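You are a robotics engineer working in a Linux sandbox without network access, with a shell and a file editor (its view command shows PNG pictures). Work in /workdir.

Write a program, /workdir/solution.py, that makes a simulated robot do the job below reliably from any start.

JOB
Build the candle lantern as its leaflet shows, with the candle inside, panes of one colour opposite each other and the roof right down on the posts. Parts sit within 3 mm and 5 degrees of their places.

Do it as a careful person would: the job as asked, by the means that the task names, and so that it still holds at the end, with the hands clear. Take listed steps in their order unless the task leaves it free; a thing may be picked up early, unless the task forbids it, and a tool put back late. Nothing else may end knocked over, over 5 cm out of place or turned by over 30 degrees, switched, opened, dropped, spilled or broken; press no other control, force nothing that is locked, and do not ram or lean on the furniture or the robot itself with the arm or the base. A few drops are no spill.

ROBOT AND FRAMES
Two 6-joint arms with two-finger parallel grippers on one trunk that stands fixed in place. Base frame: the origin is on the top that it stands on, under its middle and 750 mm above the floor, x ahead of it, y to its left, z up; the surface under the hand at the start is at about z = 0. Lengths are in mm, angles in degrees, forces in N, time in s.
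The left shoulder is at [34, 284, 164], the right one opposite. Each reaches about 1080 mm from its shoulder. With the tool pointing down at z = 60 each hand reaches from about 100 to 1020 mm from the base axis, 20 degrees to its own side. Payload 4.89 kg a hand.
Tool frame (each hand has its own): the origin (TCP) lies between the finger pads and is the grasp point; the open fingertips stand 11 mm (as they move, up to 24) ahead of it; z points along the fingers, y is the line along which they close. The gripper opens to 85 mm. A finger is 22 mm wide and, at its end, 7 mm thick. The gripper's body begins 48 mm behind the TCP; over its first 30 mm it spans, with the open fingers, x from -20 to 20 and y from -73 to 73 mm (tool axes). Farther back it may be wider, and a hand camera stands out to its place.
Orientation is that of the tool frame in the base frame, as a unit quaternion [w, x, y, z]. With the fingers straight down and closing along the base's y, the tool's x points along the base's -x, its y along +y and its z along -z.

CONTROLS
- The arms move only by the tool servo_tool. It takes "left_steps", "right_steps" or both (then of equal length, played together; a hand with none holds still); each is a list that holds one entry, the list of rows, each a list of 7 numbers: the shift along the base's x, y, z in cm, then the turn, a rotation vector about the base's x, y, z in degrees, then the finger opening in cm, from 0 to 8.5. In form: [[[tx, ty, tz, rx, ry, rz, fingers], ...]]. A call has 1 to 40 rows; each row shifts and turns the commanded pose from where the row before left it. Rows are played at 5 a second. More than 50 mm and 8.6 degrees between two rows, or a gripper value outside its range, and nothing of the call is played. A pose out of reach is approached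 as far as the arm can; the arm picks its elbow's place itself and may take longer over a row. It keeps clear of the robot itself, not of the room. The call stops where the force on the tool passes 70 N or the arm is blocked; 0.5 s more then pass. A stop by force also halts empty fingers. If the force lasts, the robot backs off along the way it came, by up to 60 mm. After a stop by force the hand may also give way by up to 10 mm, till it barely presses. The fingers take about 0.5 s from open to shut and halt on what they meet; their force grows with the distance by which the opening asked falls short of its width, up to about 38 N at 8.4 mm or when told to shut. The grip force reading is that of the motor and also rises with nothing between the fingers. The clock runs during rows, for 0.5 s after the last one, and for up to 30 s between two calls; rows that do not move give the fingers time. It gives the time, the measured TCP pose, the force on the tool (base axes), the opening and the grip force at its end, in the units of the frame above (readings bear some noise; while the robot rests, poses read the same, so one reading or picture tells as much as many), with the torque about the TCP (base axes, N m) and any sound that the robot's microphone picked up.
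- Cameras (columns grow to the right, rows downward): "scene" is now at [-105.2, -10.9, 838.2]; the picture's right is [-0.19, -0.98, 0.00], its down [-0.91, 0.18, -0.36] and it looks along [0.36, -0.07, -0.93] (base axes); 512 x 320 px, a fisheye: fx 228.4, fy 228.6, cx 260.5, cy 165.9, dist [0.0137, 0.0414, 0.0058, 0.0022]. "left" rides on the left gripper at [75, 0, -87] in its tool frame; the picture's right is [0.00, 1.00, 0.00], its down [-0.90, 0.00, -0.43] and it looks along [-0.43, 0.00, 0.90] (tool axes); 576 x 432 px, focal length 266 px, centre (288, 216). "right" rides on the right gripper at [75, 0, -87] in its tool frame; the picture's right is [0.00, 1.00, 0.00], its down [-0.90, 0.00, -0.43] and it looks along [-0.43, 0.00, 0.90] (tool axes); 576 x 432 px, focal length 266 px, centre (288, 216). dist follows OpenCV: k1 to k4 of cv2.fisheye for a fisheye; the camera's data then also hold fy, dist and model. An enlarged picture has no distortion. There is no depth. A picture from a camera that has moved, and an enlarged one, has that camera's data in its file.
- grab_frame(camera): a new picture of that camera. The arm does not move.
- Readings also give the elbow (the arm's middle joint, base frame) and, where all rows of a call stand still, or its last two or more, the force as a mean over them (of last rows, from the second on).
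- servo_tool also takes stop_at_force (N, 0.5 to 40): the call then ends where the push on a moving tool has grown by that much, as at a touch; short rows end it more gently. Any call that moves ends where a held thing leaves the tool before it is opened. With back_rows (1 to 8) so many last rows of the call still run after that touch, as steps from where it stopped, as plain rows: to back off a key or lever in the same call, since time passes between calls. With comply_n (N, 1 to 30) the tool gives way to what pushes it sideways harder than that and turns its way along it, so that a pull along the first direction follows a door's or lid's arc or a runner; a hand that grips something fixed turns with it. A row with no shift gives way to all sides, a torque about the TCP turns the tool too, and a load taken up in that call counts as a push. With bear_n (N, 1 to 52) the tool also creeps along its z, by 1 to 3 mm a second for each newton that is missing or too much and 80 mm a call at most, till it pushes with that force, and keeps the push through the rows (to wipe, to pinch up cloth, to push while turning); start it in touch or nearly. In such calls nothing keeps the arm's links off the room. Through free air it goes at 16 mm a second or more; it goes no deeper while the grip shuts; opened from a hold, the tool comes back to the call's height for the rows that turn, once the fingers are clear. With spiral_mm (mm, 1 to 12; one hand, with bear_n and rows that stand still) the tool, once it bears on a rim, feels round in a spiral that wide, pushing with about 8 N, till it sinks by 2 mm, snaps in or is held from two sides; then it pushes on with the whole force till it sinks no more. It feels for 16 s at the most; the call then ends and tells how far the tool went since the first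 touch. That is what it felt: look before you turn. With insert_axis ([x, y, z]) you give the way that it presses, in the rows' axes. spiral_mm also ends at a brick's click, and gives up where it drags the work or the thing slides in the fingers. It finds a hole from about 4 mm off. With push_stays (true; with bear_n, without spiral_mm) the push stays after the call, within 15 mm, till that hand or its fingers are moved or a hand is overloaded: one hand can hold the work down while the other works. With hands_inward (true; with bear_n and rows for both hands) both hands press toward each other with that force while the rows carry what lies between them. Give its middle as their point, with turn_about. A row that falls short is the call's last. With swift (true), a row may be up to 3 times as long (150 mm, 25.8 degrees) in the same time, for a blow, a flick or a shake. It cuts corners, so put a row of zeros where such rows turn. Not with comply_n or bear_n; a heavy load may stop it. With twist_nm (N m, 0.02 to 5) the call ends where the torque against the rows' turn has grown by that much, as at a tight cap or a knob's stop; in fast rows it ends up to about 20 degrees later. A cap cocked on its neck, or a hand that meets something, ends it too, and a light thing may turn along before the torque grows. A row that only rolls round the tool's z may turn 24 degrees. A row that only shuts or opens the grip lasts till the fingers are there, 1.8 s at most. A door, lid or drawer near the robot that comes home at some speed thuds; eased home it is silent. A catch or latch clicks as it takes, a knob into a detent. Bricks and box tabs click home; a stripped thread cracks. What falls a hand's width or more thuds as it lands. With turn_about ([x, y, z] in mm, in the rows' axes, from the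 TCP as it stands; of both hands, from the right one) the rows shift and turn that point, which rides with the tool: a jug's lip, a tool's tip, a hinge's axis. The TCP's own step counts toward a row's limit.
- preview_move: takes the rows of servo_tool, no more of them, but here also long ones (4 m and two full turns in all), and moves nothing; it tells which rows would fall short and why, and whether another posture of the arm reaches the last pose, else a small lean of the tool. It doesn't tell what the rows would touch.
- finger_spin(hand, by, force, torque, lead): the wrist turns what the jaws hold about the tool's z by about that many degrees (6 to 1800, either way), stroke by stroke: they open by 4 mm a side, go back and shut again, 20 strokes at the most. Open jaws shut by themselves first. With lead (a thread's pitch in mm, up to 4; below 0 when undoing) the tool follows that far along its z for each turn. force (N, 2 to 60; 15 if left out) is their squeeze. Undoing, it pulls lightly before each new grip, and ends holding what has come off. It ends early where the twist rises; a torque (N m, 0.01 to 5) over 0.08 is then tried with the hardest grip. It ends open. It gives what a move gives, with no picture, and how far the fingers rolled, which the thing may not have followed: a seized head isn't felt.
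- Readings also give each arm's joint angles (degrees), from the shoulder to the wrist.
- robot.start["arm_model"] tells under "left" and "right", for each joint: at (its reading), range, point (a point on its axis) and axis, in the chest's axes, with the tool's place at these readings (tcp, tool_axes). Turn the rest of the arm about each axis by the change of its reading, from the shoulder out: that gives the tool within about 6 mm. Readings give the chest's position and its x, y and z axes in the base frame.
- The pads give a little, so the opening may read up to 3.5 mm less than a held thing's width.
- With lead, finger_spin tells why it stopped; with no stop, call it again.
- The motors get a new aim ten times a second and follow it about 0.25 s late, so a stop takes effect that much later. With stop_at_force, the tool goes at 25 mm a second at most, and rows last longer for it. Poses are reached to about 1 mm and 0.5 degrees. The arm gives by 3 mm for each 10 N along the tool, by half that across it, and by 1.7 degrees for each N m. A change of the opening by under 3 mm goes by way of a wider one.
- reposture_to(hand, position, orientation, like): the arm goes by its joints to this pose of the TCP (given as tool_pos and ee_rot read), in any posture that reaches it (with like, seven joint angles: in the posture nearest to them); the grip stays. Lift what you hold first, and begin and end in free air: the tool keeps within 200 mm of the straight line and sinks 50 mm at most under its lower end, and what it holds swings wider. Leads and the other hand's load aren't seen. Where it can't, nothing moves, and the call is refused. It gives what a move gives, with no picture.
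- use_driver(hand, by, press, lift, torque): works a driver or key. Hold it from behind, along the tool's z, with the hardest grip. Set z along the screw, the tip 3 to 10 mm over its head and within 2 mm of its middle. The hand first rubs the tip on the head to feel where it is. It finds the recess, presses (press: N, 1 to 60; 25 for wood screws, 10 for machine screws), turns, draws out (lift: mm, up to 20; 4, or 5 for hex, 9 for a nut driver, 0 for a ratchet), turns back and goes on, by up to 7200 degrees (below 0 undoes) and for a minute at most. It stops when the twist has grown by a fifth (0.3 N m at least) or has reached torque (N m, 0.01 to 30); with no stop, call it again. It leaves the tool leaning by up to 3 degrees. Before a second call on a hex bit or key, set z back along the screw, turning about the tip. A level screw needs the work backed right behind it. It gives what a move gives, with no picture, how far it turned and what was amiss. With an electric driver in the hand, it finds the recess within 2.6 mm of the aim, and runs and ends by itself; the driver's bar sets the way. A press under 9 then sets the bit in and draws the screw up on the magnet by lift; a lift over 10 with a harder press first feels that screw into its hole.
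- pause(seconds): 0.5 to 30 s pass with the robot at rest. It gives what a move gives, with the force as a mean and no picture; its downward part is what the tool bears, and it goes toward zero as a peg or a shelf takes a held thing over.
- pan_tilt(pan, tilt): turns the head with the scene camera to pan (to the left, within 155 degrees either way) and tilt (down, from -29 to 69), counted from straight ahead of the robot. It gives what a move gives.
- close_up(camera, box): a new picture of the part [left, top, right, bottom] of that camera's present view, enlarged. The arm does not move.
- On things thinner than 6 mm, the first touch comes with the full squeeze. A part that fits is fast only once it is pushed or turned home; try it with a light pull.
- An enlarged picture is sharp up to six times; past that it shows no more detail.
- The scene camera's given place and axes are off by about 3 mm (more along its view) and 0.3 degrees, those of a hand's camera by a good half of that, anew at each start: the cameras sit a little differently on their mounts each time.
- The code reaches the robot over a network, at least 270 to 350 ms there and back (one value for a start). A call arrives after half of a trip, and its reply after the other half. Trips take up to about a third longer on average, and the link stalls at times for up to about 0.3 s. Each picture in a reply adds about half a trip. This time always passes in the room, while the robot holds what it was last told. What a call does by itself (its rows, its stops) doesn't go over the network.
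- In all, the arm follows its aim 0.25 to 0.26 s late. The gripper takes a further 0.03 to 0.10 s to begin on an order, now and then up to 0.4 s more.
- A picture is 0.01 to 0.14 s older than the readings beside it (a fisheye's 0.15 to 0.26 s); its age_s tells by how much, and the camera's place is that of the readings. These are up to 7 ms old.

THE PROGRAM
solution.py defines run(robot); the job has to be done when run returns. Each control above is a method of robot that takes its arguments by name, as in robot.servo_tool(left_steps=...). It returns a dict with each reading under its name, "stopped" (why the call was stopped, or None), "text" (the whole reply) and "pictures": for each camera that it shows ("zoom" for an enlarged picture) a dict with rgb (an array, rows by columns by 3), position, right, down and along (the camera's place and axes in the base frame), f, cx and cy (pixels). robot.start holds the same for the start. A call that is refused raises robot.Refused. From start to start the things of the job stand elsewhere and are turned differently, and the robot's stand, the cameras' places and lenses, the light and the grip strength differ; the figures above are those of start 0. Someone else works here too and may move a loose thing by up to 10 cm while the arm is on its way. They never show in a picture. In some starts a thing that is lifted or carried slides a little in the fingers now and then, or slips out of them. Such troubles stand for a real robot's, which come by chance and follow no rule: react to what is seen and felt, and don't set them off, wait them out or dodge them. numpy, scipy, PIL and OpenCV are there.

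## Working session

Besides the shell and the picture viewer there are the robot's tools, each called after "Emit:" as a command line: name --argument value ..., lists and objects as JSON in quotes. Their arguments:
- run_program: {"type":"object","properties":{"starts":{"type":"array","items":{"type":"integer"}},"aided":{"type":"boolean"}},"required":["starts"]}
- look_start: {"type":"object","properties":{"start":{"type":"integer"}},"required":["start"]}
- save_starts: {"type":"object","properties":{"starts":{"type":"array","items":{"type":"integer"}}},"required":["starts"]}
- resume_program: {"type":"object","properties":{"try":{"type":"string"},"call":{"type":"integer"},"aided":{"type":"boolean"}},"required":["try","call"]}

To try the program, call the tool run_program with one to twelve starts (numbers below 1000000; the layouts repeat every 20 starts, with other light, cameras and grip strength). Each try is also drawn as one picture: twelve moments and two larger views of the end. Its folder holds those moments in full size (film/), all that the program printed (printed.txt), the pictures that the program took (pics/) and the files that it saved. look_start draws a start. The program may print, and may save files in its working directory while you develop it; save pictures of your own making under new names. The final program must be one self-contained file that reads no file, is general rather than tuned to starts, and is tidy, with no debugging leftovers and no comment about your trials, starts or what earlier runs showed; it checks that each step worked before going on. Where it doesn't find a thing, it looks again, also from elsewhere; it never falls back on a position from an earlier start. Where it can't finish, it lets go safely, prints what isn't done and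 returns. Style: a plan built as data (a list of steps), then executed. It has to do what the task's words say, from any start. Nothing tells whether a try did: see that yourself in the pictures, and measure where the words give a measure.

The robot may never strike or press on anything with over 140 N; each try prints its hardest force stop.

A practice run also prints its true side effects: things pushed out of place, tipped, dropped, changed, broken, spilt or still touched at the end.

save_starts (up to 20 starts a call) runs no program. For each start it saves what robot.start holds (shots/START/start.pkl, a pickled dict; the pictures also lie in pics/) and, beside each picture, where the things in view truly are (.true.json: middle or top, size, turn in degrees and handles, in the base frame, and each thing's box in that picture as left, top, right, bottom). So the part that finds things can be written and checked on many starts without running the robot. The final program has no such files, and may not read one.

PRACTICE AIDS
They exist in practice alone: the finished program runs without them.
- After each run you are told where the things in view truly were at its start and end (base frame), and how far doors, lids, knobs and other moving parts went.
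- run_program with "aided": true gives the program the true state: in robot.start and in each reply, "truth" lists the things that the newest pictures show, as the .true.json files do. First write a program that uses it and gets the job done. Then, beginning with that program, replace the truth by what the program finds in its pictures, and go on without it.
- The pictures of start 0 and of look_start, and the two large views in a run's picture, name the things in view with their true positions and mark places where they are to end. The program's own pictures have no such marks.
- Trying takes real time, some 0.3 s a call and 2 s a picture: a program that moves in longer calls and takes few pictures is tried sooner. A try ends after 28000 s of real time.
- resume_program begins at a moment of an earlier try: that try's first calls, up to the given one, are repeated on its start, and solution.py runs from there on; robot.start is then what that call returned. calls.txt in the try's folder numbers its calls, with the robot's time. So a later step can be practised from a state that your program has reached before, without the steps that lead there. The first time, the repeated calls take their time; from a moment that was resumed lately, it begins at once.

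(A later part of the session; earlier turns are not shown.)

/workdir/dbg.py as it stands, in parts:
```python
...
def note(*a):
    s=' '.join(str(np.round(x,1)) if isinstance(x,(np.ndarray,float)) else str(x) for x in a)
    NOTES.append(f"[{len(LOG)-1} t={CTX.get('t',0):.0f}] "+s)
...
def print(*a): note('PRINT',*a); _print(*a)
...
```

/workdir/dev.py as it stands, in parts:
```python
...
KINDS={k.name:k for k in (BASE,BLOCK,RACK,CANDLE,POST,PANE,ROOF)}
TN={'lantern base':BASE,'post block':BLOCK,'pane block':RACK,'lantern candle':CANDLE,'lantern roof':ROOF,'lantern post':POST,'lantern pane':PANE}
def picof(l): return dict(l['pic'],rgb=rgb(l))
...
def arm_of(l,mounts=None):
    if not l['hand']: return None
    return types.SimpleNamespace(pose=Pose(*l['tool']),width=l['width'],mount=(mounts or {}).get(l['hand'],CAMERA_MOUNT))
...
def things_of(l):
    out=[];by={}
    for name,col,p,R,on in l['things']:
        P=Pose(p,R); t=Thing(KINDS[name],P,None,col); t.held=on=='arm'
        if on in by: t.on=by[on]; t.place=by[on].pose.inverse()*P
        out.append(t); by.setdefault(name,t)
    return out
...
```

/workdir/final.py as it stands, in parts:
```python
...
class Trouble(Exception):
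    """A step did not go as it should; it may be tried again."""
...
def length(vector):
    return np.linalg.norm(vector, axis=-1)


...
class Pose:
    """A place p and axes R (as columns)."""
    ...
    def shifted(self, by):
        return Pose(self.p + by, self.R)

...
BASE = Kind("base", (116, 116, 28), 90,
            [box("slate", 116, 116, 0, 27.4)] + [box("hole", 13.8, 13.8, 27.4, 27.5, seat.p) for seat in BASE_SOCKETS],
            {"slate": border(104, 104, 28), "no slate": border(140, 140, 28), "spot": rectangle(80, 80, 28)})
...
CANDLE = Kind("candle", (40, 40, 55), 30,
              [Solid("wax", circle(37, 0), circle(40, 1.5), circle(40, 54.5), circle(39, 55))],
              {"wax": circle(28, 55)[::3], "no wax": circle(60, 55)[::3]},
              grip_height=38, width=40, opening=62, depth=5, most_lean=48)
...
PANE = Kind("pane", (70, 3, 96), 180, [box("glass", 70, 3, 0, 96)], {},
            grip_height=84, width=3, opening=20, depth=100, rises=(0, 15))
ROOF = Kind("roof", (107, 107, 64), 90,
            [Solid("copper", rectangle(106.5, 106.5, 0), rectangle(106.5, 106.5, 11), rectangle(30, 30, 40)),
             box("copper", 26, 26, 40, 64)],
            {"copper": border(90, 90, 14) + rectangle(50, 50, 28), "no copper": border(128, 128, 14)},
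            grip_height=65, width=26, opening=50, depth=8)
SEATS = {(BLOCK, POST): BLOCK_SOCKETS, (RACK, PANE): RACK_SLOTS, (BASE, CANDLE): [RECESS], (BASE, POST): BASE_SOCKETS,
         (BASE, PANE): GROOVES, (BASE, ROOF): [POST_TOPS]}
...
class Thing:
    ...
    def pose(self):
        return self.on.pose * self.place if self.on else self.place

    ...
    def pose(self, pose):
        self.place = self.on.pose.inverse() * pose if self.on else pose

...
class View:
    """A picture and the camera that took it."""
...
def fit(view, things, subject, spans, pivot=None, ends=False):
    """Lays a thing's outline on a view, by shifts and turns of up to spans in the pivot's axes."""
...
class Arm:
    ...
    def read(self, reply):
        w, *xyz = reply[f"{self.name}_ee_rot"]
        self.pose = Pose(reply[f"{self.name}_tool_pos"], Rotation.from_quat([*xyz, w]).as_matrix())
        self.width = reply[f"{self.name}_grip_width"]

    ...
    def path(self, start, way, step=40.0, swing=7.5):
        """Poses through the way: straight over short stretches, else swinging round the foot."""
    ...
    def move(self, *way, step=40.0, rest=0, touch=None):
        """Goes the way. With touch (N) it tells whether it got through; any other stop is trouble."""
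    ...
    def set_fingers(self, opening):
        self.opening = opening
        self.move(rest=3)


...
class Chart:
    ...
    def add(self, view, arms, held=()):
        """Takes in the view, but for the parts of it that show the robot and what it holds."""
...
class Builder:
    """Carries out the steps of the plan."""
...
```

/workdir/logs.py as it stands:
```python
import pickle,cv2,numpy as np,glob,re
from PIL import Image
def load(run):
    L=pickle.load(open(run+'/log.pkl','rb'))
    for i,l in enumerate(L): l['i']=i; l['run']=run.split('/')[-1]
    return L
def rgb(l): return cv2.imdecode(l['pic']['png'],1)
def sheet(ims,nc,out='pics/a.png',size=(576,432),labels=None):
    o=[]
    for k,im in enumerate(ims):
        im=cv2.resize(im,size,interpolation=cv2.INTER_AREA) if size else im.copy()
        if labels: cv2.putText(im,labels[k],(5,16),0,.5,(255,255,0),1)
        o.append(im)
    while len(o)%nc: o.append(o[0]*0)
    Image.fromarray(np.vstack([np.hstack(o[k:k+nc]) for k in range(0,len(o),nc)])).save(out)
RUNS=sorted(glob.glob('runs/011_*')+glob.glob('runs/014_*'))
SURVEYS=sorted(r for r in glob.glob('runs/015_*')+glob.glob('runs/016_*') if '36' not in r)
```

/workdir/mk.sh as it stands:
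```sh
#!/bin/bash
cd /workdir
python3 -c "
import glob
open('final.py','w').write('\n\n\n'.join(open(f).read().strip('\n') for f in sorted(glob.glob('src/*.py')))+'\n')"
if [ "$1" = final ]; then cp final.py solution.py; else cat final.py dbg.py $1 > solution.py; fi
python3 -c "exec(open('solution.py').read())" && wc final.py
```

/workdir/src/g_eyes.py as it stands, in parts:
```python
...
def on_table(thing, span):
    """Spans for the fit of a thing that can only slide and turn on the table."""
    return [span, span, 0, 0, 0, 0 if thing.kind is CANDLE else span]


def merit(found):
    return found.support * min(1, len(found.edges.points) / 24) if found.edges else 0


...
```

Emit:
run_program --starts '[241,243,250,255]' --aided true

```text
start 241: the program ran to its end; ended at 1031 s after 740 calls; force stops 0; side effects: none; picture: runs/038_start241/film.png
truly, at the start (base frame, mm): lantern base middle [224.0, -156.0, 14.0], turned 69.0 degrees; lantern post middle [409.0, 89.0, 69.0], turned -99.0 degrees; lantern post middle [418.0, 148.0, 69.0], turned -99.0 degrees; lantern post middle [359.0, 157.0, 69.0], turned -99.0 degrees; lantern post middle [349.0, 98.0, 69.0], turned -99.0 degrees; lantern pane middle [236.0, -364.0, 56.0], turned -67.0 degrees; lantern pane middle [325.0, -327.0, 56.0], turned -67.0 degrees; lantern pane middle [280.0, -345.0, 56.0], turned -67.0 degrees; lantern candle middle [22.0, -205.0, 28.0], turned -174.0 degrees; lantern roof middle [244.0, 40.0, 32.0], turned -174.0 degrees; lantern leaflet middle [509.0, -206.0, 133.0], turned -81.0 degrees; post block middle [384.0, 123.0, 14.0], turned -99.0 degrees; pane block middle [258.0, -354.0, 13.0], turned -67.0 degrees; wick rod middle [319.0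, 316.0, 71.0], turned 90.0 degrees; wick rod middle [263.0, 318.0, 71.0], turned 90.0 degrees; wick rod middle [317.0, 372.0, 71.0], turned 90.0 degrees
truly, at the end (base frame, mm): lantern base middle [224.0, -156.0, 14.0], turned 69.0 degrees; lantern post middle [172.0, -179.0, 69.0], turned 159.0 degrees; lantern post middle [246.0, -207.0, 69.0], turned -111.0 degrees; lantern post middle [201.0, -104.0, 69.0], turned -111.0 degrees; lantern post middle [275.0, -133.0, 69.0], turned -111.0 degrees; lantern pane middle [238.0, -119.0, 76.0], turned -21.0 degrees; lantern pane middle [261.0, -170.0, 76.0], turned -111.0 degrees; lantern pane middle [209.0, -194.0, 76.0], turned -21.0 degrees; lantern pane middle [187.0, -141.0, 76.0], turned 69.0 degrees; lantern candle middle [224.0, -155.0, 51.0], turned 160.0 degrees; lantern roof middle [223.0, -154.0, 152.0], turned 159.0 degrees; lantern leaflet middle [509.0, -206.0, 133.0], turned -81.0 degrees; wick rod middle [319.0, 316.0, 71.0], turned 90.0 degrees; wick rod middle [317.0, 372.0, 71.0], turned 90.0 degrees; wick rod middle [263.0, 318.0, 71.0], turned 90.0 degrees; wick rod middle [261.0, 372.0, 71.0], turned 90.0 degrees
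candle into the round recess: the base is not where it was
post 1 into a corner socket: the post block is not where it was
post 2 into a corner socket: the base is not where it was
post 3 into a corner socket: the post block is not where it was
amber pane 1 between the posts: the pane rack is not where it was
amber pane 1 between the posts: no arm had room for it
amber pane 2 between the posts: the base is not where it was
blue pane 1 between the posts: the pane rack is not where it was
blue pane 2 between the posts: the base is not where it was
roof down on the posts: the roof has left the fingers
roof down on the posts: the left arm stopped short: stopped in row 1 (right hand): the held thing left the tool; the commanded pose is now the measured one
The lantern is built.

start 243: the program ran to its end; ended at 929 s after 589 calls; force stops 0; side effects: none; picture: runs/038_start243/film.png
truly, at the start (base frame, mm): lantern base middle [170.0, 19.0, 14.0], turned 77.0 degrees; lantern post middle [348.0, 179.0, 69.0], turned -85.0 degrees; lantern post middle [343.0, 239.0, 69.0], turned -85.0 degrees; lantern post middle [283.0, 234.0, 69.0], turned -85.0 degrees; lantern post middle [288.0, 174.0, 69.0], turned -85.0 degrees; lantern pane middle [171.0, -254.0, 56.0], turned -69.0 degrees; lantern pane middle [216.0, -236.0, 56.0], turned -69.0 degrees; lantern pane middle [305.0, -202.0, 56.0], turned -69.0 degrees; lantern pane middle [261.0, -219.0, 56.0], turned -69.0 degrees; lantern candle middle [51.0, -165.0, 28.0], turned 172.0 degrees; lantern roof middle [174.0, 211.0, 32.0], turned 80.0 degrees; lantern leaflet middle [463.0, -86.0, 133.0], turned -91.0 degrees; post block middle [315.0, 206.0, 14.0], turned -85.0 degrees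; taper rack leaflet middle [489.0, 670.0, 133.0], turned -90.0 degrees; rod block middle [240.0, 445.0, 20.0], turned -90.0 degrees; pane block middle [238.0, -228.0, 13.0], turned -69.0 degrees
truly, at the end (base frame, mm): lantern base middle [170.0, 19.0, 14.0], turned 77.0 degrees; lantern post middle [140.0, 68.0, 69.0], turned -103.0 degrees; lantern post middle [218.0, 49.0, 69.0], turned -103.0 degrees; lantern post middle [121.0, -11.0, 69.0], turned -104.0 degrees; lantern post middle [199.0, -29.0, 69.0], turned -103.0 degrees; lantern pane middle [160.0, -20.0, 76.0], turned -13.0 degrees; lantern pane middle [131.0, 29.0, 76.0], turned 77.0 degrees; lantern pane middle [179.0, 58.0, 76.0], turned -13.0 degrees; lantern pane middle [208.0, 11.0, 76.0], turned -103.0 degrees; lantern candle middle [170.0, 19.0, 51.0], turned -129.0 degrees; lantern roof middle [170.0, 19.0, 152.0], turned 166.0 degrees; wick rod middle [269.0, 416.0, 71.0], turned 90.0 degrees; lantern leaflet middle [463.0, -86.0, 133.0], turned -91.0 degrees; wick rod middle [267.0, 472.0, 71.0], turned 90.0 degrees; wick rod middle [213.0, 418.0, 71.0], turned 90.0 degrees; post block middle [315.0, 206.0, 14.0], turned -85.0 degrees
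candle into the round recess: the base is not where it was
post 1 into a corner socket: the post block is not where it was
post 2 into a corner socket: the base is not where it was
post 3 into a corner socket: the post block is not where it was
amber pane 1 between the posts: the pane rack is not where it was
amber pane 2 between the posts: the base is not where it was
blue pane 1 between the posts: the pane rack is not where it was
blue pane 2 between the posts: the base is not where it was
The lantern is built.

start 250: the program ran to its end; ended at 871 s after 579 calls; force stops 0; side effects: none; picture: runs/038_start250/film.png
truly, at the start (base frame, mm): lantern base middle [264.0, -40.0, 14.0], turned -60.0 degrees; lantern post middle [286.0, 106.0, 69.0], turned -88.0 degrees; lantern post middle [283.0, 166.0, 69.0], turned -88.0 degrees; lantern post middle [223.0, 164.0, 69.0], turned -88.0 degrees; lantern post middle [226.0, 104.0, 69.0], turned -88.0 degrees; lantern pane middle [173.0, -242.0, 56.0], turned -97.0 degrees; lantern pane middle [221.0, -248.0, 56.0], turned -97.0 degrees; lantern pane middle [316.0, -259.0, 56.0], turned -97.0 degrees; lantern pane middle [269.0, -253.0, 56.0], turned -97.0 degrees; lantern candle middle [80.0, -68.0, 28.0], turned 102.0 degrees; lantern roof middle [55.0, 129.0, 32.0], turned 166.0 degrees; lantern leaflet middle [473.0, -30.0, 133.0], turned -93.0 degrees; pane block middle [245.0, -250.0, 13.0], turned -97.0 degrees; post block middle [255.0, 135.0, 14.0], turned -88.0 degrees
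truly, at the end (base frame, mm): lantern base middle [264.0, -40.0, 14.0], turned -60.0 degrees; lantern post middle [250.0, -95.0, 69.0], turned -150.0 degrees; lantern post middle [279.0, 15.0, 69.0], turned -150.0 degrees; lantern post middle [319.0, -54.0, 69.0], turned -60.0 degrees; lantern post middle [209.0, -26.0, 69.0], turned -150.0 degrees; lantern pane middle [244.0, -6.0, 76.0], turned 30.0 degrees; lantern pane middle [299.0, -20.0, 76.0], turned 120.0 degrees; lantern pane middle [284.0, -74.0, 76.0], turned -150.0 degrees; lantern pane middle [230.0, -60.0, 76.0], turned -60.0 degrees; lantern candle middle [264.0, -40.0, 51.0], turned 138.0 degrees; lantern roof middle [265.0, -40.0, 152.0], turned 121.0 degrees; wick rod middle [269.0, 416.0, 71.0], turned 90.0 degrees; wick rod middle [267.0, 472.0, 71.0], turned 90.0 degrees; wick rod middle [213.0, 418.0, 71.0], turned 90.0 degrees; lantern leaflet middle [473.0, -30.0, 133.0], turned -93.0 degrees; wick rod middle [211.0, 472.0, 71.0], turned 90.0 degrees
candle into the round recess: the base is not where it was
post 1 into a corner socket: the post block is not where it was
post 2 into a corner socket: the base is not where it was
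post 3 into a corner socket: the post block is not where it was
amber pane 1 between the posts: the pane rack is not where it was
amber pane 2 between the posts: the base is not where it was
blue pane 1 between the posts: the pane rack is not where it was
blue pane 2 between the posts: the base is not where it was
The lantern is built.

start 255: the program ran to its end; ended at 922 s after 595 calls; force stops 0; side effects: none; picture: runs/038_start255/film.png
truly, at the start (base frame, mm): lantern base middle [373.0, -24.0, 14.0], turned -100.0 degrees; lantern post middle [464.0, 116.0, 69.0], turned -83.0 degrees; lantern post middle [457.0, 176.0, 69.0], turned -83.0 degrees; lantern post middle [398.0, 169.0, 69.0], turned -83.0 degrees; lantern post middle [405.0, 109.0, 69.0], turned -83.0 degrees; lantern pane middle [262.0, -257.0, 56.0], turned -88.0 degrees; lantern pane middle [310.0, -255.0, 56.0], turned -88.0 degrees; lantern pane middle [405.0, -251.0, 56.0], turned -88.0 degrees; lantern pane middle [358.0, -253.0, 56.0], turned -88.0 degrees; lantern candle middle [215.0, -26.0, 28.0], turned -67.0 degrees; lantern roof middle [189.0, 146.0, 32.0], turned 103.0 degrees; lantern leaflet middle [620.0, -23.0, 133.0], turned -87.0 degrees; post block middle [431.0, 142.0, 14.0], turned -83.0 degrees; wick rod middle [419.0, 416.0, 71.0], turned 90.0 degrees; wick rod middle [362.0, 418.0, 71.0], turned 90.0 degrees; wick rod middle [417.0, 472.0, 71.0], turned 90.0 degrees
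truly, at the end (base frame, mm): lantern base middle [373.0, -24.0, 14.0], turned -100.0 degrees; lantern post middle [405.0, -71.0, 69.0], turned -100.0 degrees; lantern post middle [326.0, -56.0, 69.0], turned -100.0 degrees; lantern post middle [340.0, 23.0, 69.0], turned -100.0 degrees; lantern post middle [419.0, 8.0, 69.0], turned -100.0 degrees; lantern pane middle [365.0, -64.0, 76.0], turned 169.0 degrees; lantern pane middle [333.0, -16.0, 76.0], turned -100.0 degrees; lantern pane middle [379.0, 16.0, 76.0], turned -10.0 degrees; lantern candle middle [373.0, -23.0, 51.0], turned -64.0 degrees; lantern roof middle [373.0, -24.0, 152.0], turned 80.0 degrees; wick rod middle [419.0, 416.0, 71.0], turned 90.0 degrees; wick rod middle [362.0, 418.0, 71.0], turned 90.0 degrees; wick rod middle [361.0, 472.0, 71.0], turned 90.0 degrees; pane block middle [334.0, -254.0, 13.0], turned -88.0 degrees; post block middle [430.0, 143.0, 14.0], turned -83.0 degrees; rod block middle [390.0, 445.0, 20.0], turned -90.0 degrees
candle into the round recess: the base is not where it was
post 1 into a corner socket: the post block is not where it was
post 2 into a corner socket: the base is not where it was
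post 3 into a corner socket: the post block is not where it was
amber pane 1 between the posts: the pane rack is not where it was
amber pane 2 between the posts: the base is not where it was
blue pane 1 between the posts: the pane rack is not where it was
blue pane 2 between the posts: the base is not where it was
The lantern is built.
```

```bash
cd /workdir; md5sum solution.py final.py; ls -d runs/038*; grep -h "survey" runs/038_start250/notes.txt | cut -c1-170; n=$(grep -n "TAKE roof" runs/038_start241/notes.txt | head -1 | cut -d: -f1); sed -n "$n,\$p" runs/038_start241/notes.txt | grep -v REFUSED | cut -c1-210
```

```text
02ef0ea567040417746108cb65532364  solution.py
f3ce3c6c0a949e7ae72b617f2dc1057d  final.py
runs/038_start241
runs/038_start243
runs/038_start250
runs/038_start255
[2 t=11] survey [-540.  736.] [('base', [263.0, -41.0], 30), ('lock', [253.0, 134.0], 2), ('rack', [243.0, -254.0], 83), ('ndle', [82.0, -65.0], -6), ('roof', [54.0, 129.
[16 t=108] survey [-540.  736.] [('base', [264.0, -42.0], 30), ('lock', [255.0, 136.0], 2), ('rack', [245.0, -256.0], 83), ('roof', [55.0, 128.0], -14)] ['a', 'b', 'b', '
[23 t=164] survey [-540.  736.] [('base', [265.0, -40.0], 30), ('lock', [255.0, 134.0], 2), ('rack', [245.0, -256.0], 83), ('roof', [55.0, 129.0], -14)] ['a', 'b', 'b', '
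[38 t=277] survey [-540.  736.] [('base', [264.0, -40.0], 30), ('lock', [254.0, 134.0], 3), ('rack', [245.0, -256.0], 83), ('roof', [54.0, 128.0], -13)] ['a', 'b', 'b', '
[45 t=332] survey [-540.  736.] [('base', [264.0, -41.0], 30), ('lock', [254.0, 134.0], 2), ('rack', [244.0, -255.0], 83), ('roof', [54.0, 129.0], -14)] ['a', 'b', 'b', '
[63 t=478] survey [-540.  736.] [('base', [265.0, -42.0], 30), ('lock', [254.0, 135.0], 2), ('rack', [245.0, -257.0], 83), ('roof', [55.0, 128.0], -14)] ['a', 'b', 'b', '
[78 t=586] survey [-540.  736.] [('base', [265.0, -42.0], 30), ('lock', [254.0, 134.0], 3), ('rack', [245.0, -256.0], 83), ('roof', [55.0, 128.0], -14)] ['a', 'b', 'b', '
[85 t=646] survey [-540.  736.] [('base', [265.0, -42.0], 30), ('lock', [254.0, 134.0], 3), ('rack', [245.0, -256.0], 83), ('roof', [55.0, 128.0], -14)] ['a', 'b', 'b', '
[100 t=763] survey [-540.  736.] [('base', [264.0, -41.0], 30), ('lock', [254.0, 135.0], 3), ('rack', [244.0, -255.0], 83), ('roof', [54.0, 129.0], -14)] ['a', 'b', 'b', 
[109 t=917] TAKE roof right [242.5  38.8] [ 6. -0.  0.] h 65.0
[110 t=922]  track take roof [0.88, 0.88] 211 moved 2.5 err [ 0.7 -0.2  0. ] yaw -0.1 tilt 0
[111 t=932]  confirm roof 0.8 0.6
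[112 t=940]  confirm roof 0.7 0.7
[112 t=944] PRINT roof down on the posts: the roof has left the fingers
[112 t=945] STOPPED stopped in row 1 (right hand): the held thing left the tool; the commanded pose is now the measured one
[112 t=945] PRINT roof down on the posts: the left arm stopped short: stopped in row 1 (right hand): the held thing left the tool; the commanded pose is now the measured one
[115 t=957] survey [-644.  736.] [('base', [223.0, -155.0], -21), ('lock', [383.0, 121.0], -9), ('rack', [291.0, -344.0], -68), ('roof', [243.0, 38.0], 6)] ['a', 'b', 'b', 'a']
[115 t=957] TAKE roof left [242.6  37.7] [ 6. -0.  0.] h 65.0
[116 t=967]  track take roof [0.99, 0.99] 208 moved 2.3 err [ 0.5 -0.1  0. ] yaw -0.1 tilt 0
[117 t=976]  confirm roof 1.0 0.7
[118 t=984]  confirm roof 0.9 0.7
[119 t=988]  slideL roof lean 0 true [0.3 0.3 0.1] tilt 0 fit [-0.8 -1.2] 0.8 used 0.0 w 25.8
[120 t=994]  slide roof lean 0 true [ 0.2 -0.2 -0.6] tilt 0 fit [-0.8 -1.1] 0.8 used 0.0 w 25.8
[121 t=1000]  slide roof lean 0 true [ 0.6  0.1 -0.3] tilt 0 fit [-0.8 -1.1] 0.8 used 0.0 w 25.8
[121 t=1010]  insert roof [-0.1  0.2 -0.1] [1.  0.3 0.8]
[122 t=1017]  check roof 1.0 [ 0.4 -0.2  0.4] err [-0.5 -0.5  0. ] yaw -0.4 tilt 0
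[122 t=1017] PRINT The lantern is built.
[122 t=1031] cpu 103.8
```

```bash
cd /workdir; cat > x_drop.py <<'E'
# test: a part is lost at its holder, or in its seat in the lantern
SEEN_EV=set()
def once(key):
    if key in SEEN_EV: return False
    SEEN_EV.add(key); return True
def lose(arm,part):
    arm.set_fingers(part.kind.opening); arm.move(arm.aim.shifted(55*Z),step=15); arm.set_fingers(0); note('LOSE',part.kind.name)
_lift=Builder.lift
def lift(s,arm,part):
    step=CTX['step']
    if step.startswith(('candle','post 2','amber pane 1','blue pane 2')) and once('l'+step): lose(arm,part)
    _lift(s,arm,part)
Builder.lift=lift
_rel=Builder.release
def rel(arm,part,holder,seat):
    step=CTX['step']
    if holder and holder.kind is BASE and step.startswith(('candle','post 3','amber pane 2','blue pane 1','roof')) and once('r'+step):
        lose(arm,part); raise Trouble('forced loss in the lantern')
    _rel(arm,part,holder,seat)
Builder.release=staticmethod(rel)
E
./mk.sh x_drop.py
```

```text
 1390  8541 69535 final.py
```

Emit:
run_program --starts '[245,248,254]' --aided true

```text
start 245: the program ran to its end; ended at 1294 s after 841 calls; force stops 0; side effects: none; picture: runs/039_start245/film.png
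truly, at the start (base frame, mm): lantern base middle [402.0, -76.0, 14.0], turned -9.0 degrees; lantern post middle [401.0, 164.0, 69.0], turned -127.0 degrees; lantern post middle [437.0, 212.0, 69.0], turned -127.0 degrees; lantern post middle [388.0, 248.0, 69.0], turned -127.0 degrees; lantern post middle [353.0, 200.0, 69.0], turned -127.0 degrees; lantern pane middle [273.0, -253.0, 56.0], turned -78.0 degrees; lantern pane middle [320.0, -243.0, 56.0], turned -78.0 degrees; lantern pane middle [414.0, -223.0, 56.0], turned -78.0 degrees; lantern pane middle [367.0, -233.0, 56.0], turned -78.0 degrees; lantern candle middle [166.0, -104.0, 28.0], turned -80.0 degrees; lantern roof middle [102.0, 112.0, 32.0], turned -1.0 degrees; post block middle [395.0, 206.0, 14.0], turned -127.0 degrees; wick rod middle [369.0, 416.0, 71.0], turned 90.0 degrees; lantern leaflet middle [587.0, -10.0, 133.0], turned -91.0 degrees; wick rod middle [313.0, 418.0, 71.0], turned 90.0 degrees; wick rod middle [367.0, 472.0, 71.0], turned 90.0 degrees
truly, at the end (base frame, mm): lantern base middle [402.0, -76.0, 14.0], turned -9.0 degrees; lantern post middle [356.0, -109.0, 69.0], turned -100.0 degrees; lantern post middle [435.0, -122.0, 69.0], turned -100.0 degrees; lantern post middle [448.0, -43.0, 69.0], turned -99.0 degrees; lantern post middle [369.0, -30.0, 69.0], turned -99.0 degrees; lantern pane middle [394.0, -116.0, 76.0], turned -10.0 degrees; lantern pane middle [362.0, -70.0, 76.0], turned 81.0 degrees; lantern pane middle [407.0, -37.0, 76.0], turned -9.0 degrees; lantern candle middle [402.0, -76.0, 51.0], turned -78.0 degrees; lantern roof middle [402.0, -76.0, 152.0], turned -98.0 degrees; wick rod middle [369.0, 416.0, 71.0], turned 90.0 degrees; wick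 rod middle [313.0, 418.0, 71.0], turned 90.0 degrees; wick rod middle [367.0, 472.0, 71.0], turned 90.0 degrees; wick rod middle [311.0, 472.0, 71.0], turned 90.0 degrees; post block middle [394.0, 206.0, 14.0], turned -127.0 degrees; pane block middle [343.0, -238.0, 13.0], turned -78.0 degrees
candle into the round recess: the candle has left the fingers
candle into the round recess: forced loss in the lantern
post 2 into a corner socket: the post has left the fingers
post 3 into a corner socket: forced loss in the lantern
amber pane 1 between the posts: the pane has left the fingers
amber pane 1 between the posts: the fingers missed the pane
amber pane 2 between the posts: forced loss in the lantern
blue pane 1 between the posts: forced loss in the lantern
blue pane 2 between the posts: the pane has left the fingers
roof down on the posts: forced loss in the lantern
The lantern is built.

start 248: the simulator could not run this start; take another

start 254: the program ran to its end; ended at 1008 s after 661 calls; force stops 0; side effects: none; picture: runs/039_start254/film.png
truly, at the start (base frame, mm): lantern base middle [394.0, -44.0, 14.0], turned 171.0 degrees; lantern post middle [451.0, 122.0, 69.0], turned -93.0 degrees; lantern post middle [455.0, 182.0, 69.0], turned -93.0 degrees; lantern post middle [395.0, 185.0, 69.0], turned -93.0 degrees; lantern post middle [392.0, 125.0, 69.0], turned -93.0 degrees; lantern pane middle [236.0, -220.0, 56.0], turned -87.0 degrees; lantern pane middle [284.0, -217.0, 56.0], turned -87.0 degrees; lantern pane middle [380.0, -213.0, 56.0], turned -87.0 degrees; lantern pane middle [332.0, -215.0, 56.0], turned -87.0 degrees; lantern candle middle [283.0, -120.0, 28.0], turned 62.0 degrees; lantern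 roof middle [207.0, 38.0, 32.0], turned 132.0 degrees; lantern leaflet middle [612.0, -38.0, 133.0], turned -89.0 degrees; post block middle [423.0, 154.0, 14.0], turned -93.0 degrees; pane block middle [308.0, -216.0, 13.0], turned -87.0 degrees; rod block middle [390.0, 445.0, 20.0], turned -90.0 degrees
truly, at the end (base frame, mm): lantern base middle [394.0, -44.0, 14.0], turned 171.0 degrees; lantern post middle [428.0, -89.0, 69.0], turned -99.0 degrees; lantern post middle [349.0, -77.0, 69.0], turned -99.0 degrees; lantern post middle [361.0, 2.0, 69.0], turned -99.0 degrees; lantern post middle [440.0, -11.0, 69.0], turned -99.0 degrees; lantern pane middle [400.0, -5.0, 76.0], turned -9.0 degrees; lantern pane middle [284.0, -217.0, 56.0], turned -87.0 degrees; lantern pane middle [388.0, -84.0, 76.0], turned 171.0 degrees; lantern pane middle [332.0, -215.0, 56.0], turned -87.0 degrees; lantern candle middle [395.0, -43.0, 51.0], turned 54.0 degrees; lantern roof middle [207.0, 38.0, 32.0], turned 132.0 degrees; wick rod middle [419.0, 416.0, 71.0], turned 90.0 degrees; wick rod middle [363.0, 418.0, 71.0], turned 90.0 degrees; wick rod middle [361.0, 472.0, 71.0], turned 90.0 degrees; post block middle [424.0, 154.0, 14.0], turned -94.0 degrees; rod block middle [390.0, 445.0, 20.0], turned -90.0 degrees
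candle into the round recess: the candle has left the fingers
candle into the round recess: forced loss in the lantern
post 2 into a corner socket: the post has left the fingers
post 3 into a corner socket: forced loss in the lantern
amber pane 1 between the posts: the pane has left the fingers
amber pane 2 between the posts: forced loss in the lantern
amber pane 2 between the posts: the fingers missed the pane
amber pane 2 between the posts: the fingers missed the pane
amber pane 2 between the posts: the fingers missed the pane
amber pane 2 between the posts: the fingers missed the pane
amber pane 2 between the posts: the fingers missed the pane
Giving up, as it failed 6 times. Not done: amber pane 2 between the posts; blue pane 1 between the posts; blue pane 2 between the posts; roof down on the posts
```

```bash
cd /workdir; n=$(grep -n "amber pane 1 between the posts: the pane has left" runs/039_start245/notes.txt | cut -d: -f1); sed -n "$((n-6)),+14p" runs/039_start245/notes.txt | grep -v REFUSED | cut -c1-200; echo; n=$(grep -n "amber pane 2 between the posts: forced" runs/039_start254/notes.txt | cut -d: -f1); sed -n "$((n-3)),\$p" runs/039_start254/notes.txt | grep -v "REFUSED\|confirm" | cut -c1-200; sed -n 1,54p src/f_chart.py
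```

```text
[73 t=603]  check post 0.9 [ 2.8 -2.2 -3.8] err [ 1.  -0.1 -0.5] yaw 0.8 tilt 0
[73 t=609] TAKE pane right [ 274.8 -257.6] [-78.  -0.   0.] h 84.0
[74 t=613]  track take  rack [0.49, 0.97] 282 moved 4.2 err [0.3 0.2 0. ] yaw 0.1 tilt 0
[75 t=621]  confirm  rack 1.0 0.4
[76 t=627]  confirm  rack 1.0 0.5
[76 t=635] LOSE pane
[76 t=636] PRINT amber pane 1 between the posts: the pane has left the fingers
[82 t=660] survey [-540.  736.] [('base', [401.0, -76.0], -10), ('lock', [395.0, 205.0], -37), ('rack', [343.0, -236.0], -78), ('roof', [103.0, 111.0], 0)] ['a', 'b', 'b', 'a']
[82 t=660] TAKE pane right [440.6 -83. ] [80. -0.  0.] h 84.0
[83 t=672]  track take base [0.83, 0.83] 369 moved 0.5 err [-0.   0.4  0. ] yaw -0.6 tilt 0
[84 t=678]  confirm base 0.9 0.1
[85 t=685]  confirm base 0.9 0.2
[85 t=689] PRINT amber pane 1 between the posts: the fingers missed the pane
[88 t=702] survey [-540.  736.] [('base', [402.0, -76.0], -9), ('lock', [395.0, 206.0], -37), ('rack', [345.0, -242.0], -78), ('roof', [102.0, 111.0], 0)] ['a', 'b', 'b', 'a']
[88 t=702] TAKE pane right [ 274.7 -257.1] [-78.  -0.   0.] h 84.0

[92 t=767]  track put base [0.82, 0.82] 205 moved 0.1 err [-0.4  0.5  0. ] yaw -0.0 tilt 0
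[92 t=783]  insert pane [ 0.7 -0.2 -0.1] [-0.1  0.1  1.1]
[92 t=788] LOSE pane
[92 t=788] PRINT amber pane 2 between the posts: forced loss in the lantern
[95 t=800] survey [-540.  736.] [('base', [393.0, -46.0], -8), ('lock', [423.0, 152.0], -4), ('rack', [307.0, -217.0], -87), ('roof', [206.0, 37.0], -48)] ['a', 'b', 'b', 'a']
[95 t=800] TAKE pane right [353.3 -39.6] [82. -0.  0.] h 84.0
[96 t=810]  track take base [0.81, 0.8] 363 moved 1.9 err [0.  0.1 0. ] yaw 0.6 tilt 0
[98 t=828] PRINT amber pane 2 between the posts: the fingers missed the pane
[101 t=841] survey [-540.  736.] [('base', [393.0, -47.0], -9), ('lock', [423.0, 152.0], -4), ('rack', [307.0, -217.0], -87), ('roof', [206.0, 37.0], -48)] ['a', 'b', 'b', 'a']
[101 t=841] TAKE pane right [353.2 -41. ] [81. -0.  0.] h 84.0
[102 t=851]  track take base [0.58, 0.81] 355 moved 3.3 err [0.1 0.2 0. ] yaw 0.4 tilt 0
[104 t=870] PRINT amber pane 2 between the posts: the fingers missed the pane
[107 t=883] survey [-540.  736.] [('base', [393.0, -46.0], -8), ('lock', [423.0, 152.0], -4), ('rack', [307.0, -217.0], -87), ('roof', [206.0, 37.0], -48)] ['a', 'b', 'b', 'a']
[107 t=883] TAKE pane right [353.3 -40.2] [82. -0.  0.] h 84.0
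[108 t=893]  track take base [0.79, 0.79] 358 moved 2.4 err [-0.  -0.1  0. ] yaw 0.6 tilt 0
[110 t=912] PRINT amber pane 2 between the posts: the fingers missed the pane
[113 t=924] survey [-540.  736.] [('base', [393.0, -47.0], -9), ('lock', [423.0, 152.0], -4), ('rack', [307.0, -217.0], -87), ('roof', [206.0, 37.0], -48)] ['a', 'b', 'b', 'a']
[113 t=924] TAKE pane right [353.1 -40.6] [81. -0.  0.] h 84.0
[114 t=934]  track take base [0.8, 0.79] 363 moved 3.0 err [ 0. -0.  0.] yaw 0.4 tilt 0
[116 t=952] PRINT amber pane 2 between the posts: the fingers missed the pane
[119 t=964] survey [-540.  736.] [('base', [393.0, -47.0], -9), ('lock', [423.0, 152.0], -4), ('rack', [307.0, -217.0], -87), ('roof', [205.0, 37.0], -48)] ['a', 'b', 'b', 'a']
[119 t=964] TAKE pane right [353.2 -41.3] [81. -0.  0.] h 84.0
[120 t=974]  track take base [0.55, 0.81] 367 moved 3.5 err [-0.  0.  0.] yaw 0.4 tilt 0
[122 t=994] PRINT amber pane 2 between the posts: the fingers missed the pane
[122 t=994] PRINT Giving up, as it failed 6 times. Not done: amber pane 2 between the posts; blue pane 1 between the posts; blue pane 2 between the posts; roof down on the posts
[122 t=1008] cpu 80.2
# ---------------------------------------------------------------- searching the table

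CELL = 4.0
TABLE_X, TABLE_Y = np.arange(-160, 680, CELL), np.arange(-920, 760, CELL)


def ramp(values, none, full):
    return np.clip((values - none) / (full - none), 0, 1)


def tints(view):
    """For each tint, how well each pixel has it, against the picture's middling colour."""
    mixes = cv2.GaussianBlur(view.logs, (0, 0), 0.8) @ np.array([BRIGHT, WARM, RED], np.float32).T
    lit = mixes[::4, ::4][mixes[::4, ::4, 0] > np.log(60)]
    bright, warm, red = np.moveaxis(mixes - (np.median(lit, 0) if len(lit) else 0), -1, 0)
    patch = int(view.f * 45 / view.camera.p[2]) | 1
    around = cv2.blur(bright, (patch, patch))
    level = cv2.resize(cv2.medianBlur(bright[::patch // 2, ::patch // 2].copy(), 5), bright.shape[::-1])
    return {"slate": ramp(warm, -0.07, -0.14) * ramp(warm, -0.45, -0.3),
            "spot": ramp(around - bright, 0.05, 0.4) * ramp(warm, 0.3, 0.1),
            "wood": ramp(warm, 0.15, 0.3) * ramp(red, 0.65, 0.45) * ramp(bright, -1.1, -0.7),
            "wax": ramp(bright - level, 0.05, 0.3) * ramp(np.abs(warm - 0.08), 0.3, 0.15),
            "dark": ramp(bright, -0.4, -0.9) * ramp(warm, 0.1, 0.3) * ramp(warm, 1.1, 0.9),
            "copper": ramp(red, 0.3, 0.55) * ramp(warm, 0.7, 1.0),
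            "bright": bright, "warm": warm}


class Chart:
    """Views laid on level planes over the table, to find things roughly."""

    def __init__(self):
        self.views, self.layers = [], {}

    def add(self, view, arms, held=()):
        """Takes in the view, but for the parts of it that show the robot and what it holds."""
        clear = np.ones(view.size[::-1], np.float32)
        held = [thing for thing in held if view.camera.inverse()(thing.corners)[:, 2].min() > 5]
        for thing in TRUNK + view.hand + held:
            for solid in thing.kind.solids:
                pixels = np.clip(view.project(thing.pose(solid.corners)), -5000, 5000)
                cv2.fillConvexPoly(clear, cv2.convexHull(pixels.astype(np.int32)), 0)
        for arm in arms:
            centres, radii, link, _ = arm.balls([arm.pose], hand_balls(arm.width))
            depths = view.camera.inverse()(centres[0])[:, 2]
            for pixel, radius, depth in zip(view.project(centres[0]), radii, depths):
                if depth > 180:
                    cv2.circle(clear, tuple(pixel.astype(int)), int(view.f * (radius + 5) / depth), 0, -1)
        self.views.append((view, tints(view), clear))
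        self.layers = {}

    def layer(self, tint, z):
        """The mean of the tint on the plane at that height, and by how many views each cell is seen."""
        if (tint, z) not in self.layers:
            total, count = np.zeros((2, len(TABLE_X), len(TABLE_Y)), np.float32)
```

```bash
cd /workdir; grep -n "free_seats" src/*.py; cat > t46.py <<'E'
from dev import *
import re
for run in sorted(glob.glob('runs/039_*')):
    if not os.path.exists(run+'/log.pkl'): continue
    L=load(run); notes=open(run+'/notes.txt').read()
    for m in re.finditer(r'\[(\d+) t=\d+\] LOSE (\w+)',notes):
        i,kind=int(m[1]),KINDS[m[2]]
        if kind in(ROOF,CANDLE): continue
        S=[]; j=i+1
        while L[j]['tag']=='survey': S.append(L[j]); j+=1
        T=things_of(L[j]); step=L[i]['step']; col=step.split()[0] if kind is PANE else ''
        truth=[u for l in S for u in l['truth'] if TN.get(u['name']) is kind]
        before=things_of(S[0]); known=[t for t in before if t.kind is kind]
        T=[t for t in T if t.kind is not kind or any(length(t.pose.p-k.pose.p)<12 for k in known)]
        views=[View(picof(l),l['hand'] and arm_of(l,{l['hand']:Pose(*l['mount'])})) for l in S[:3]]
        print(run[-3:],step,len(S))
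        for h in T:
            for seat in SEATS.get((h.kind,kind),[]):
                if any(length(t.pose.p-h.pose(seat.p))<12 for t in T if t.kind is kind): continue
                th=Thing(kind,seat,h,col); true=any(length(u['centre']-th.middle)<12 for u in truth)
                print('   ',h.kind.name[-5:],'TRUE' if true else '    ',[[round(float(merit(fit(v,T+[th],th,on_table(th,s)))),2) for v in views] for s in (3,5)])
E
python3 t46.py
```

```text
src/e_room.py:56:    def free_seats(self, kind):
src/g_eyes.py:73:        guesses = [] if kept else [(holder, seat, 3, 1) for holder, seat in room.free_seats(thing.kind)]
245 post 2 into a corner socket 3
    base      [[0.25, 0.0, 0.19], [0.25, 0.0, 0.17]]
    base      [[0.15, 0.48, 0.16], [0.2, 0.52, 0.26]]
    base      [[0.17, 0.33, 0.16], [0.21, 0.33, 0.18]]
    block TRUE [[0.76, 0.0, 0.66], [0.72, 0.0, 0.66]]
    block      [[0.29, 0.25, 0.15], [0.29, 0.25, 0.15]]
245 post 3 into a corner socket 3
    base TRUE [[0.93, 0.69, 0.82], [0.91, 0.69, 0.84]]
    base      [[0.11, 0.33, 0.16], [0.23, 0.33, 0.18]]
    block      [[0.48, 0.29, 0.12], [0.48, 0.29, 0.15]]
    block      [[0.29, 0.29, 0.13], [0.29, 0.29, 0.19]]
    block      [[0.32, 0.23, 0.28], [0.32, 0.21, 0.26]]
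245 amber pane 1 between the posts 6
    base      [[0.04, 0.0, 0.5], [0.04, 0.0, 0.46]]
    base      [[0.5, 0.46, 0.25], [0.46, 0.54, 0.29]]
    base      [[0.0, 0.0, 0.5], [0.0, 0.0, 0.5]]
    base      [[0.25, 0.0, 0.12], [0.0, 0.0, 0.17]]
     rack TRUE [[0.0, 0.5, 0.42], [0.0, 0.5, 0.83]]
245 amber pane 2 between the posts 3
    base TRUE [[0.67, 0.0, 0.0], [0.67, 0.0, 0.0]]
    base      [[0.42, 0.5, 0.33], [0.0, 0.38, 0.17]]
    base      [[0.42, 0.0, 0.12], [0.38, 0.0, 0.0]]
     rack      [[0.0, 0.42, 0.17], [0.0, 0.42, 0.17]]
     rack      [[0.0, 0.46, 0.13], [0.0, 0.46, 0.04]]
245 blue pane 1 between the posts 3
    base TRUE [[0.92, 0.62, 0.54], [0.58, 0.62, 0.67]]
    base      [[0.0, 0.0, 0.0], [0.71, 0.0, 0.42]]
     rack      [[0.0, 0.04, 0.08], [0.0, 0.04, 0.08]]
     rack      [[0.0, 0.33, 0.0], [0.0, 0.33, 0.0]]
     rack      [[0.0, 0.0, 0.0], [0.0, 0.0, 0.0]]
245 blue pane 2 between the posts 3
    base      [[0.0, 0.0, 0.0], [0.71, 0.0, 0.42]]
     rack      [[0.0, 0.04, 0.04], [0.0, 0.04, 0.04]]
     rack      [[0.0, 0.33, 0.0], [0.0, 0.33, 0.04]]
     rack TRUE [[0.0, 0.5, 0.83], [0.0, 0.5, 0.83]]
     rack      [[0.0, 0.0, 0.04], [0.0, 0.0, 0.0]]
254 post 2 into a corner socket 3
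    base      [[0.17, 0.0, 0.16], [0.12, 0.0, 0.14]]
    base      [[0.26, 0.28, 0.24], [0.28, 0.28, 0.22]]
    base      [[0.1, 0.0, 0.22], [0.12, 0.0, 0.24]]
    block      [[0.33, 0.51, 0.22], [0.29, 0.57, 0.22]]
    block TRUE [[0.42, 0.82, 0.76], [0.42, 0.84, 0.91]]
254 post 3 into a corner socket 3
    base TRUE [[0.89, 0.75, 0.71], [0.89, 0.75, 0.76]]
    base      [[0.1, 0.0, 0.2], [0.1, 0.0, 0.21]]
    block      [[0.28, 0.25, 0.17], [0.28, 0.25, 0.12]]
    block      [[0.29, 0.22, 0.17], [0.29, 0.2, 0.14]]
    block      [[0.29, 0.34, 0.21], [0.29, 0.34, 0.17]]
254 amber pane 1 between the posts 3
    base      [[0.08, 0.08, 0.5], [0.12, 0.0, 0.5]]
    base      [[0.62, 0.5, 0.12], [0.67, 0.42, 0.12]]
    base      [[0.0, 0.0, 0.46], [0.0, 0.0, 0.46]]
    base      [[0.08, 0.0, 0.08], [0.25, 0.0, 0.04]]
     rack TRUE [[0.0, 0.54, 0.79], [0.0, 0.58, 0.79]]
254 amber pane 2 between the posts 3
    base      [[0.71, 0.33, 0.12], [0.62, 0.0, 0.04]]
    base TRUE [[0.0, 0.0, 0.42], [0.0, 0.0, 0.42]]
    base      [[0.0, 0.0, 0.12], [0.0, 0.0, 0.04]]
     rack      [[0.21, 0.12, 0.0], [0.17, 0.42, 0.04]]
     rack      [[0.37, 0.21, 0.08], [0.37, 0.21, 0.04]]
```

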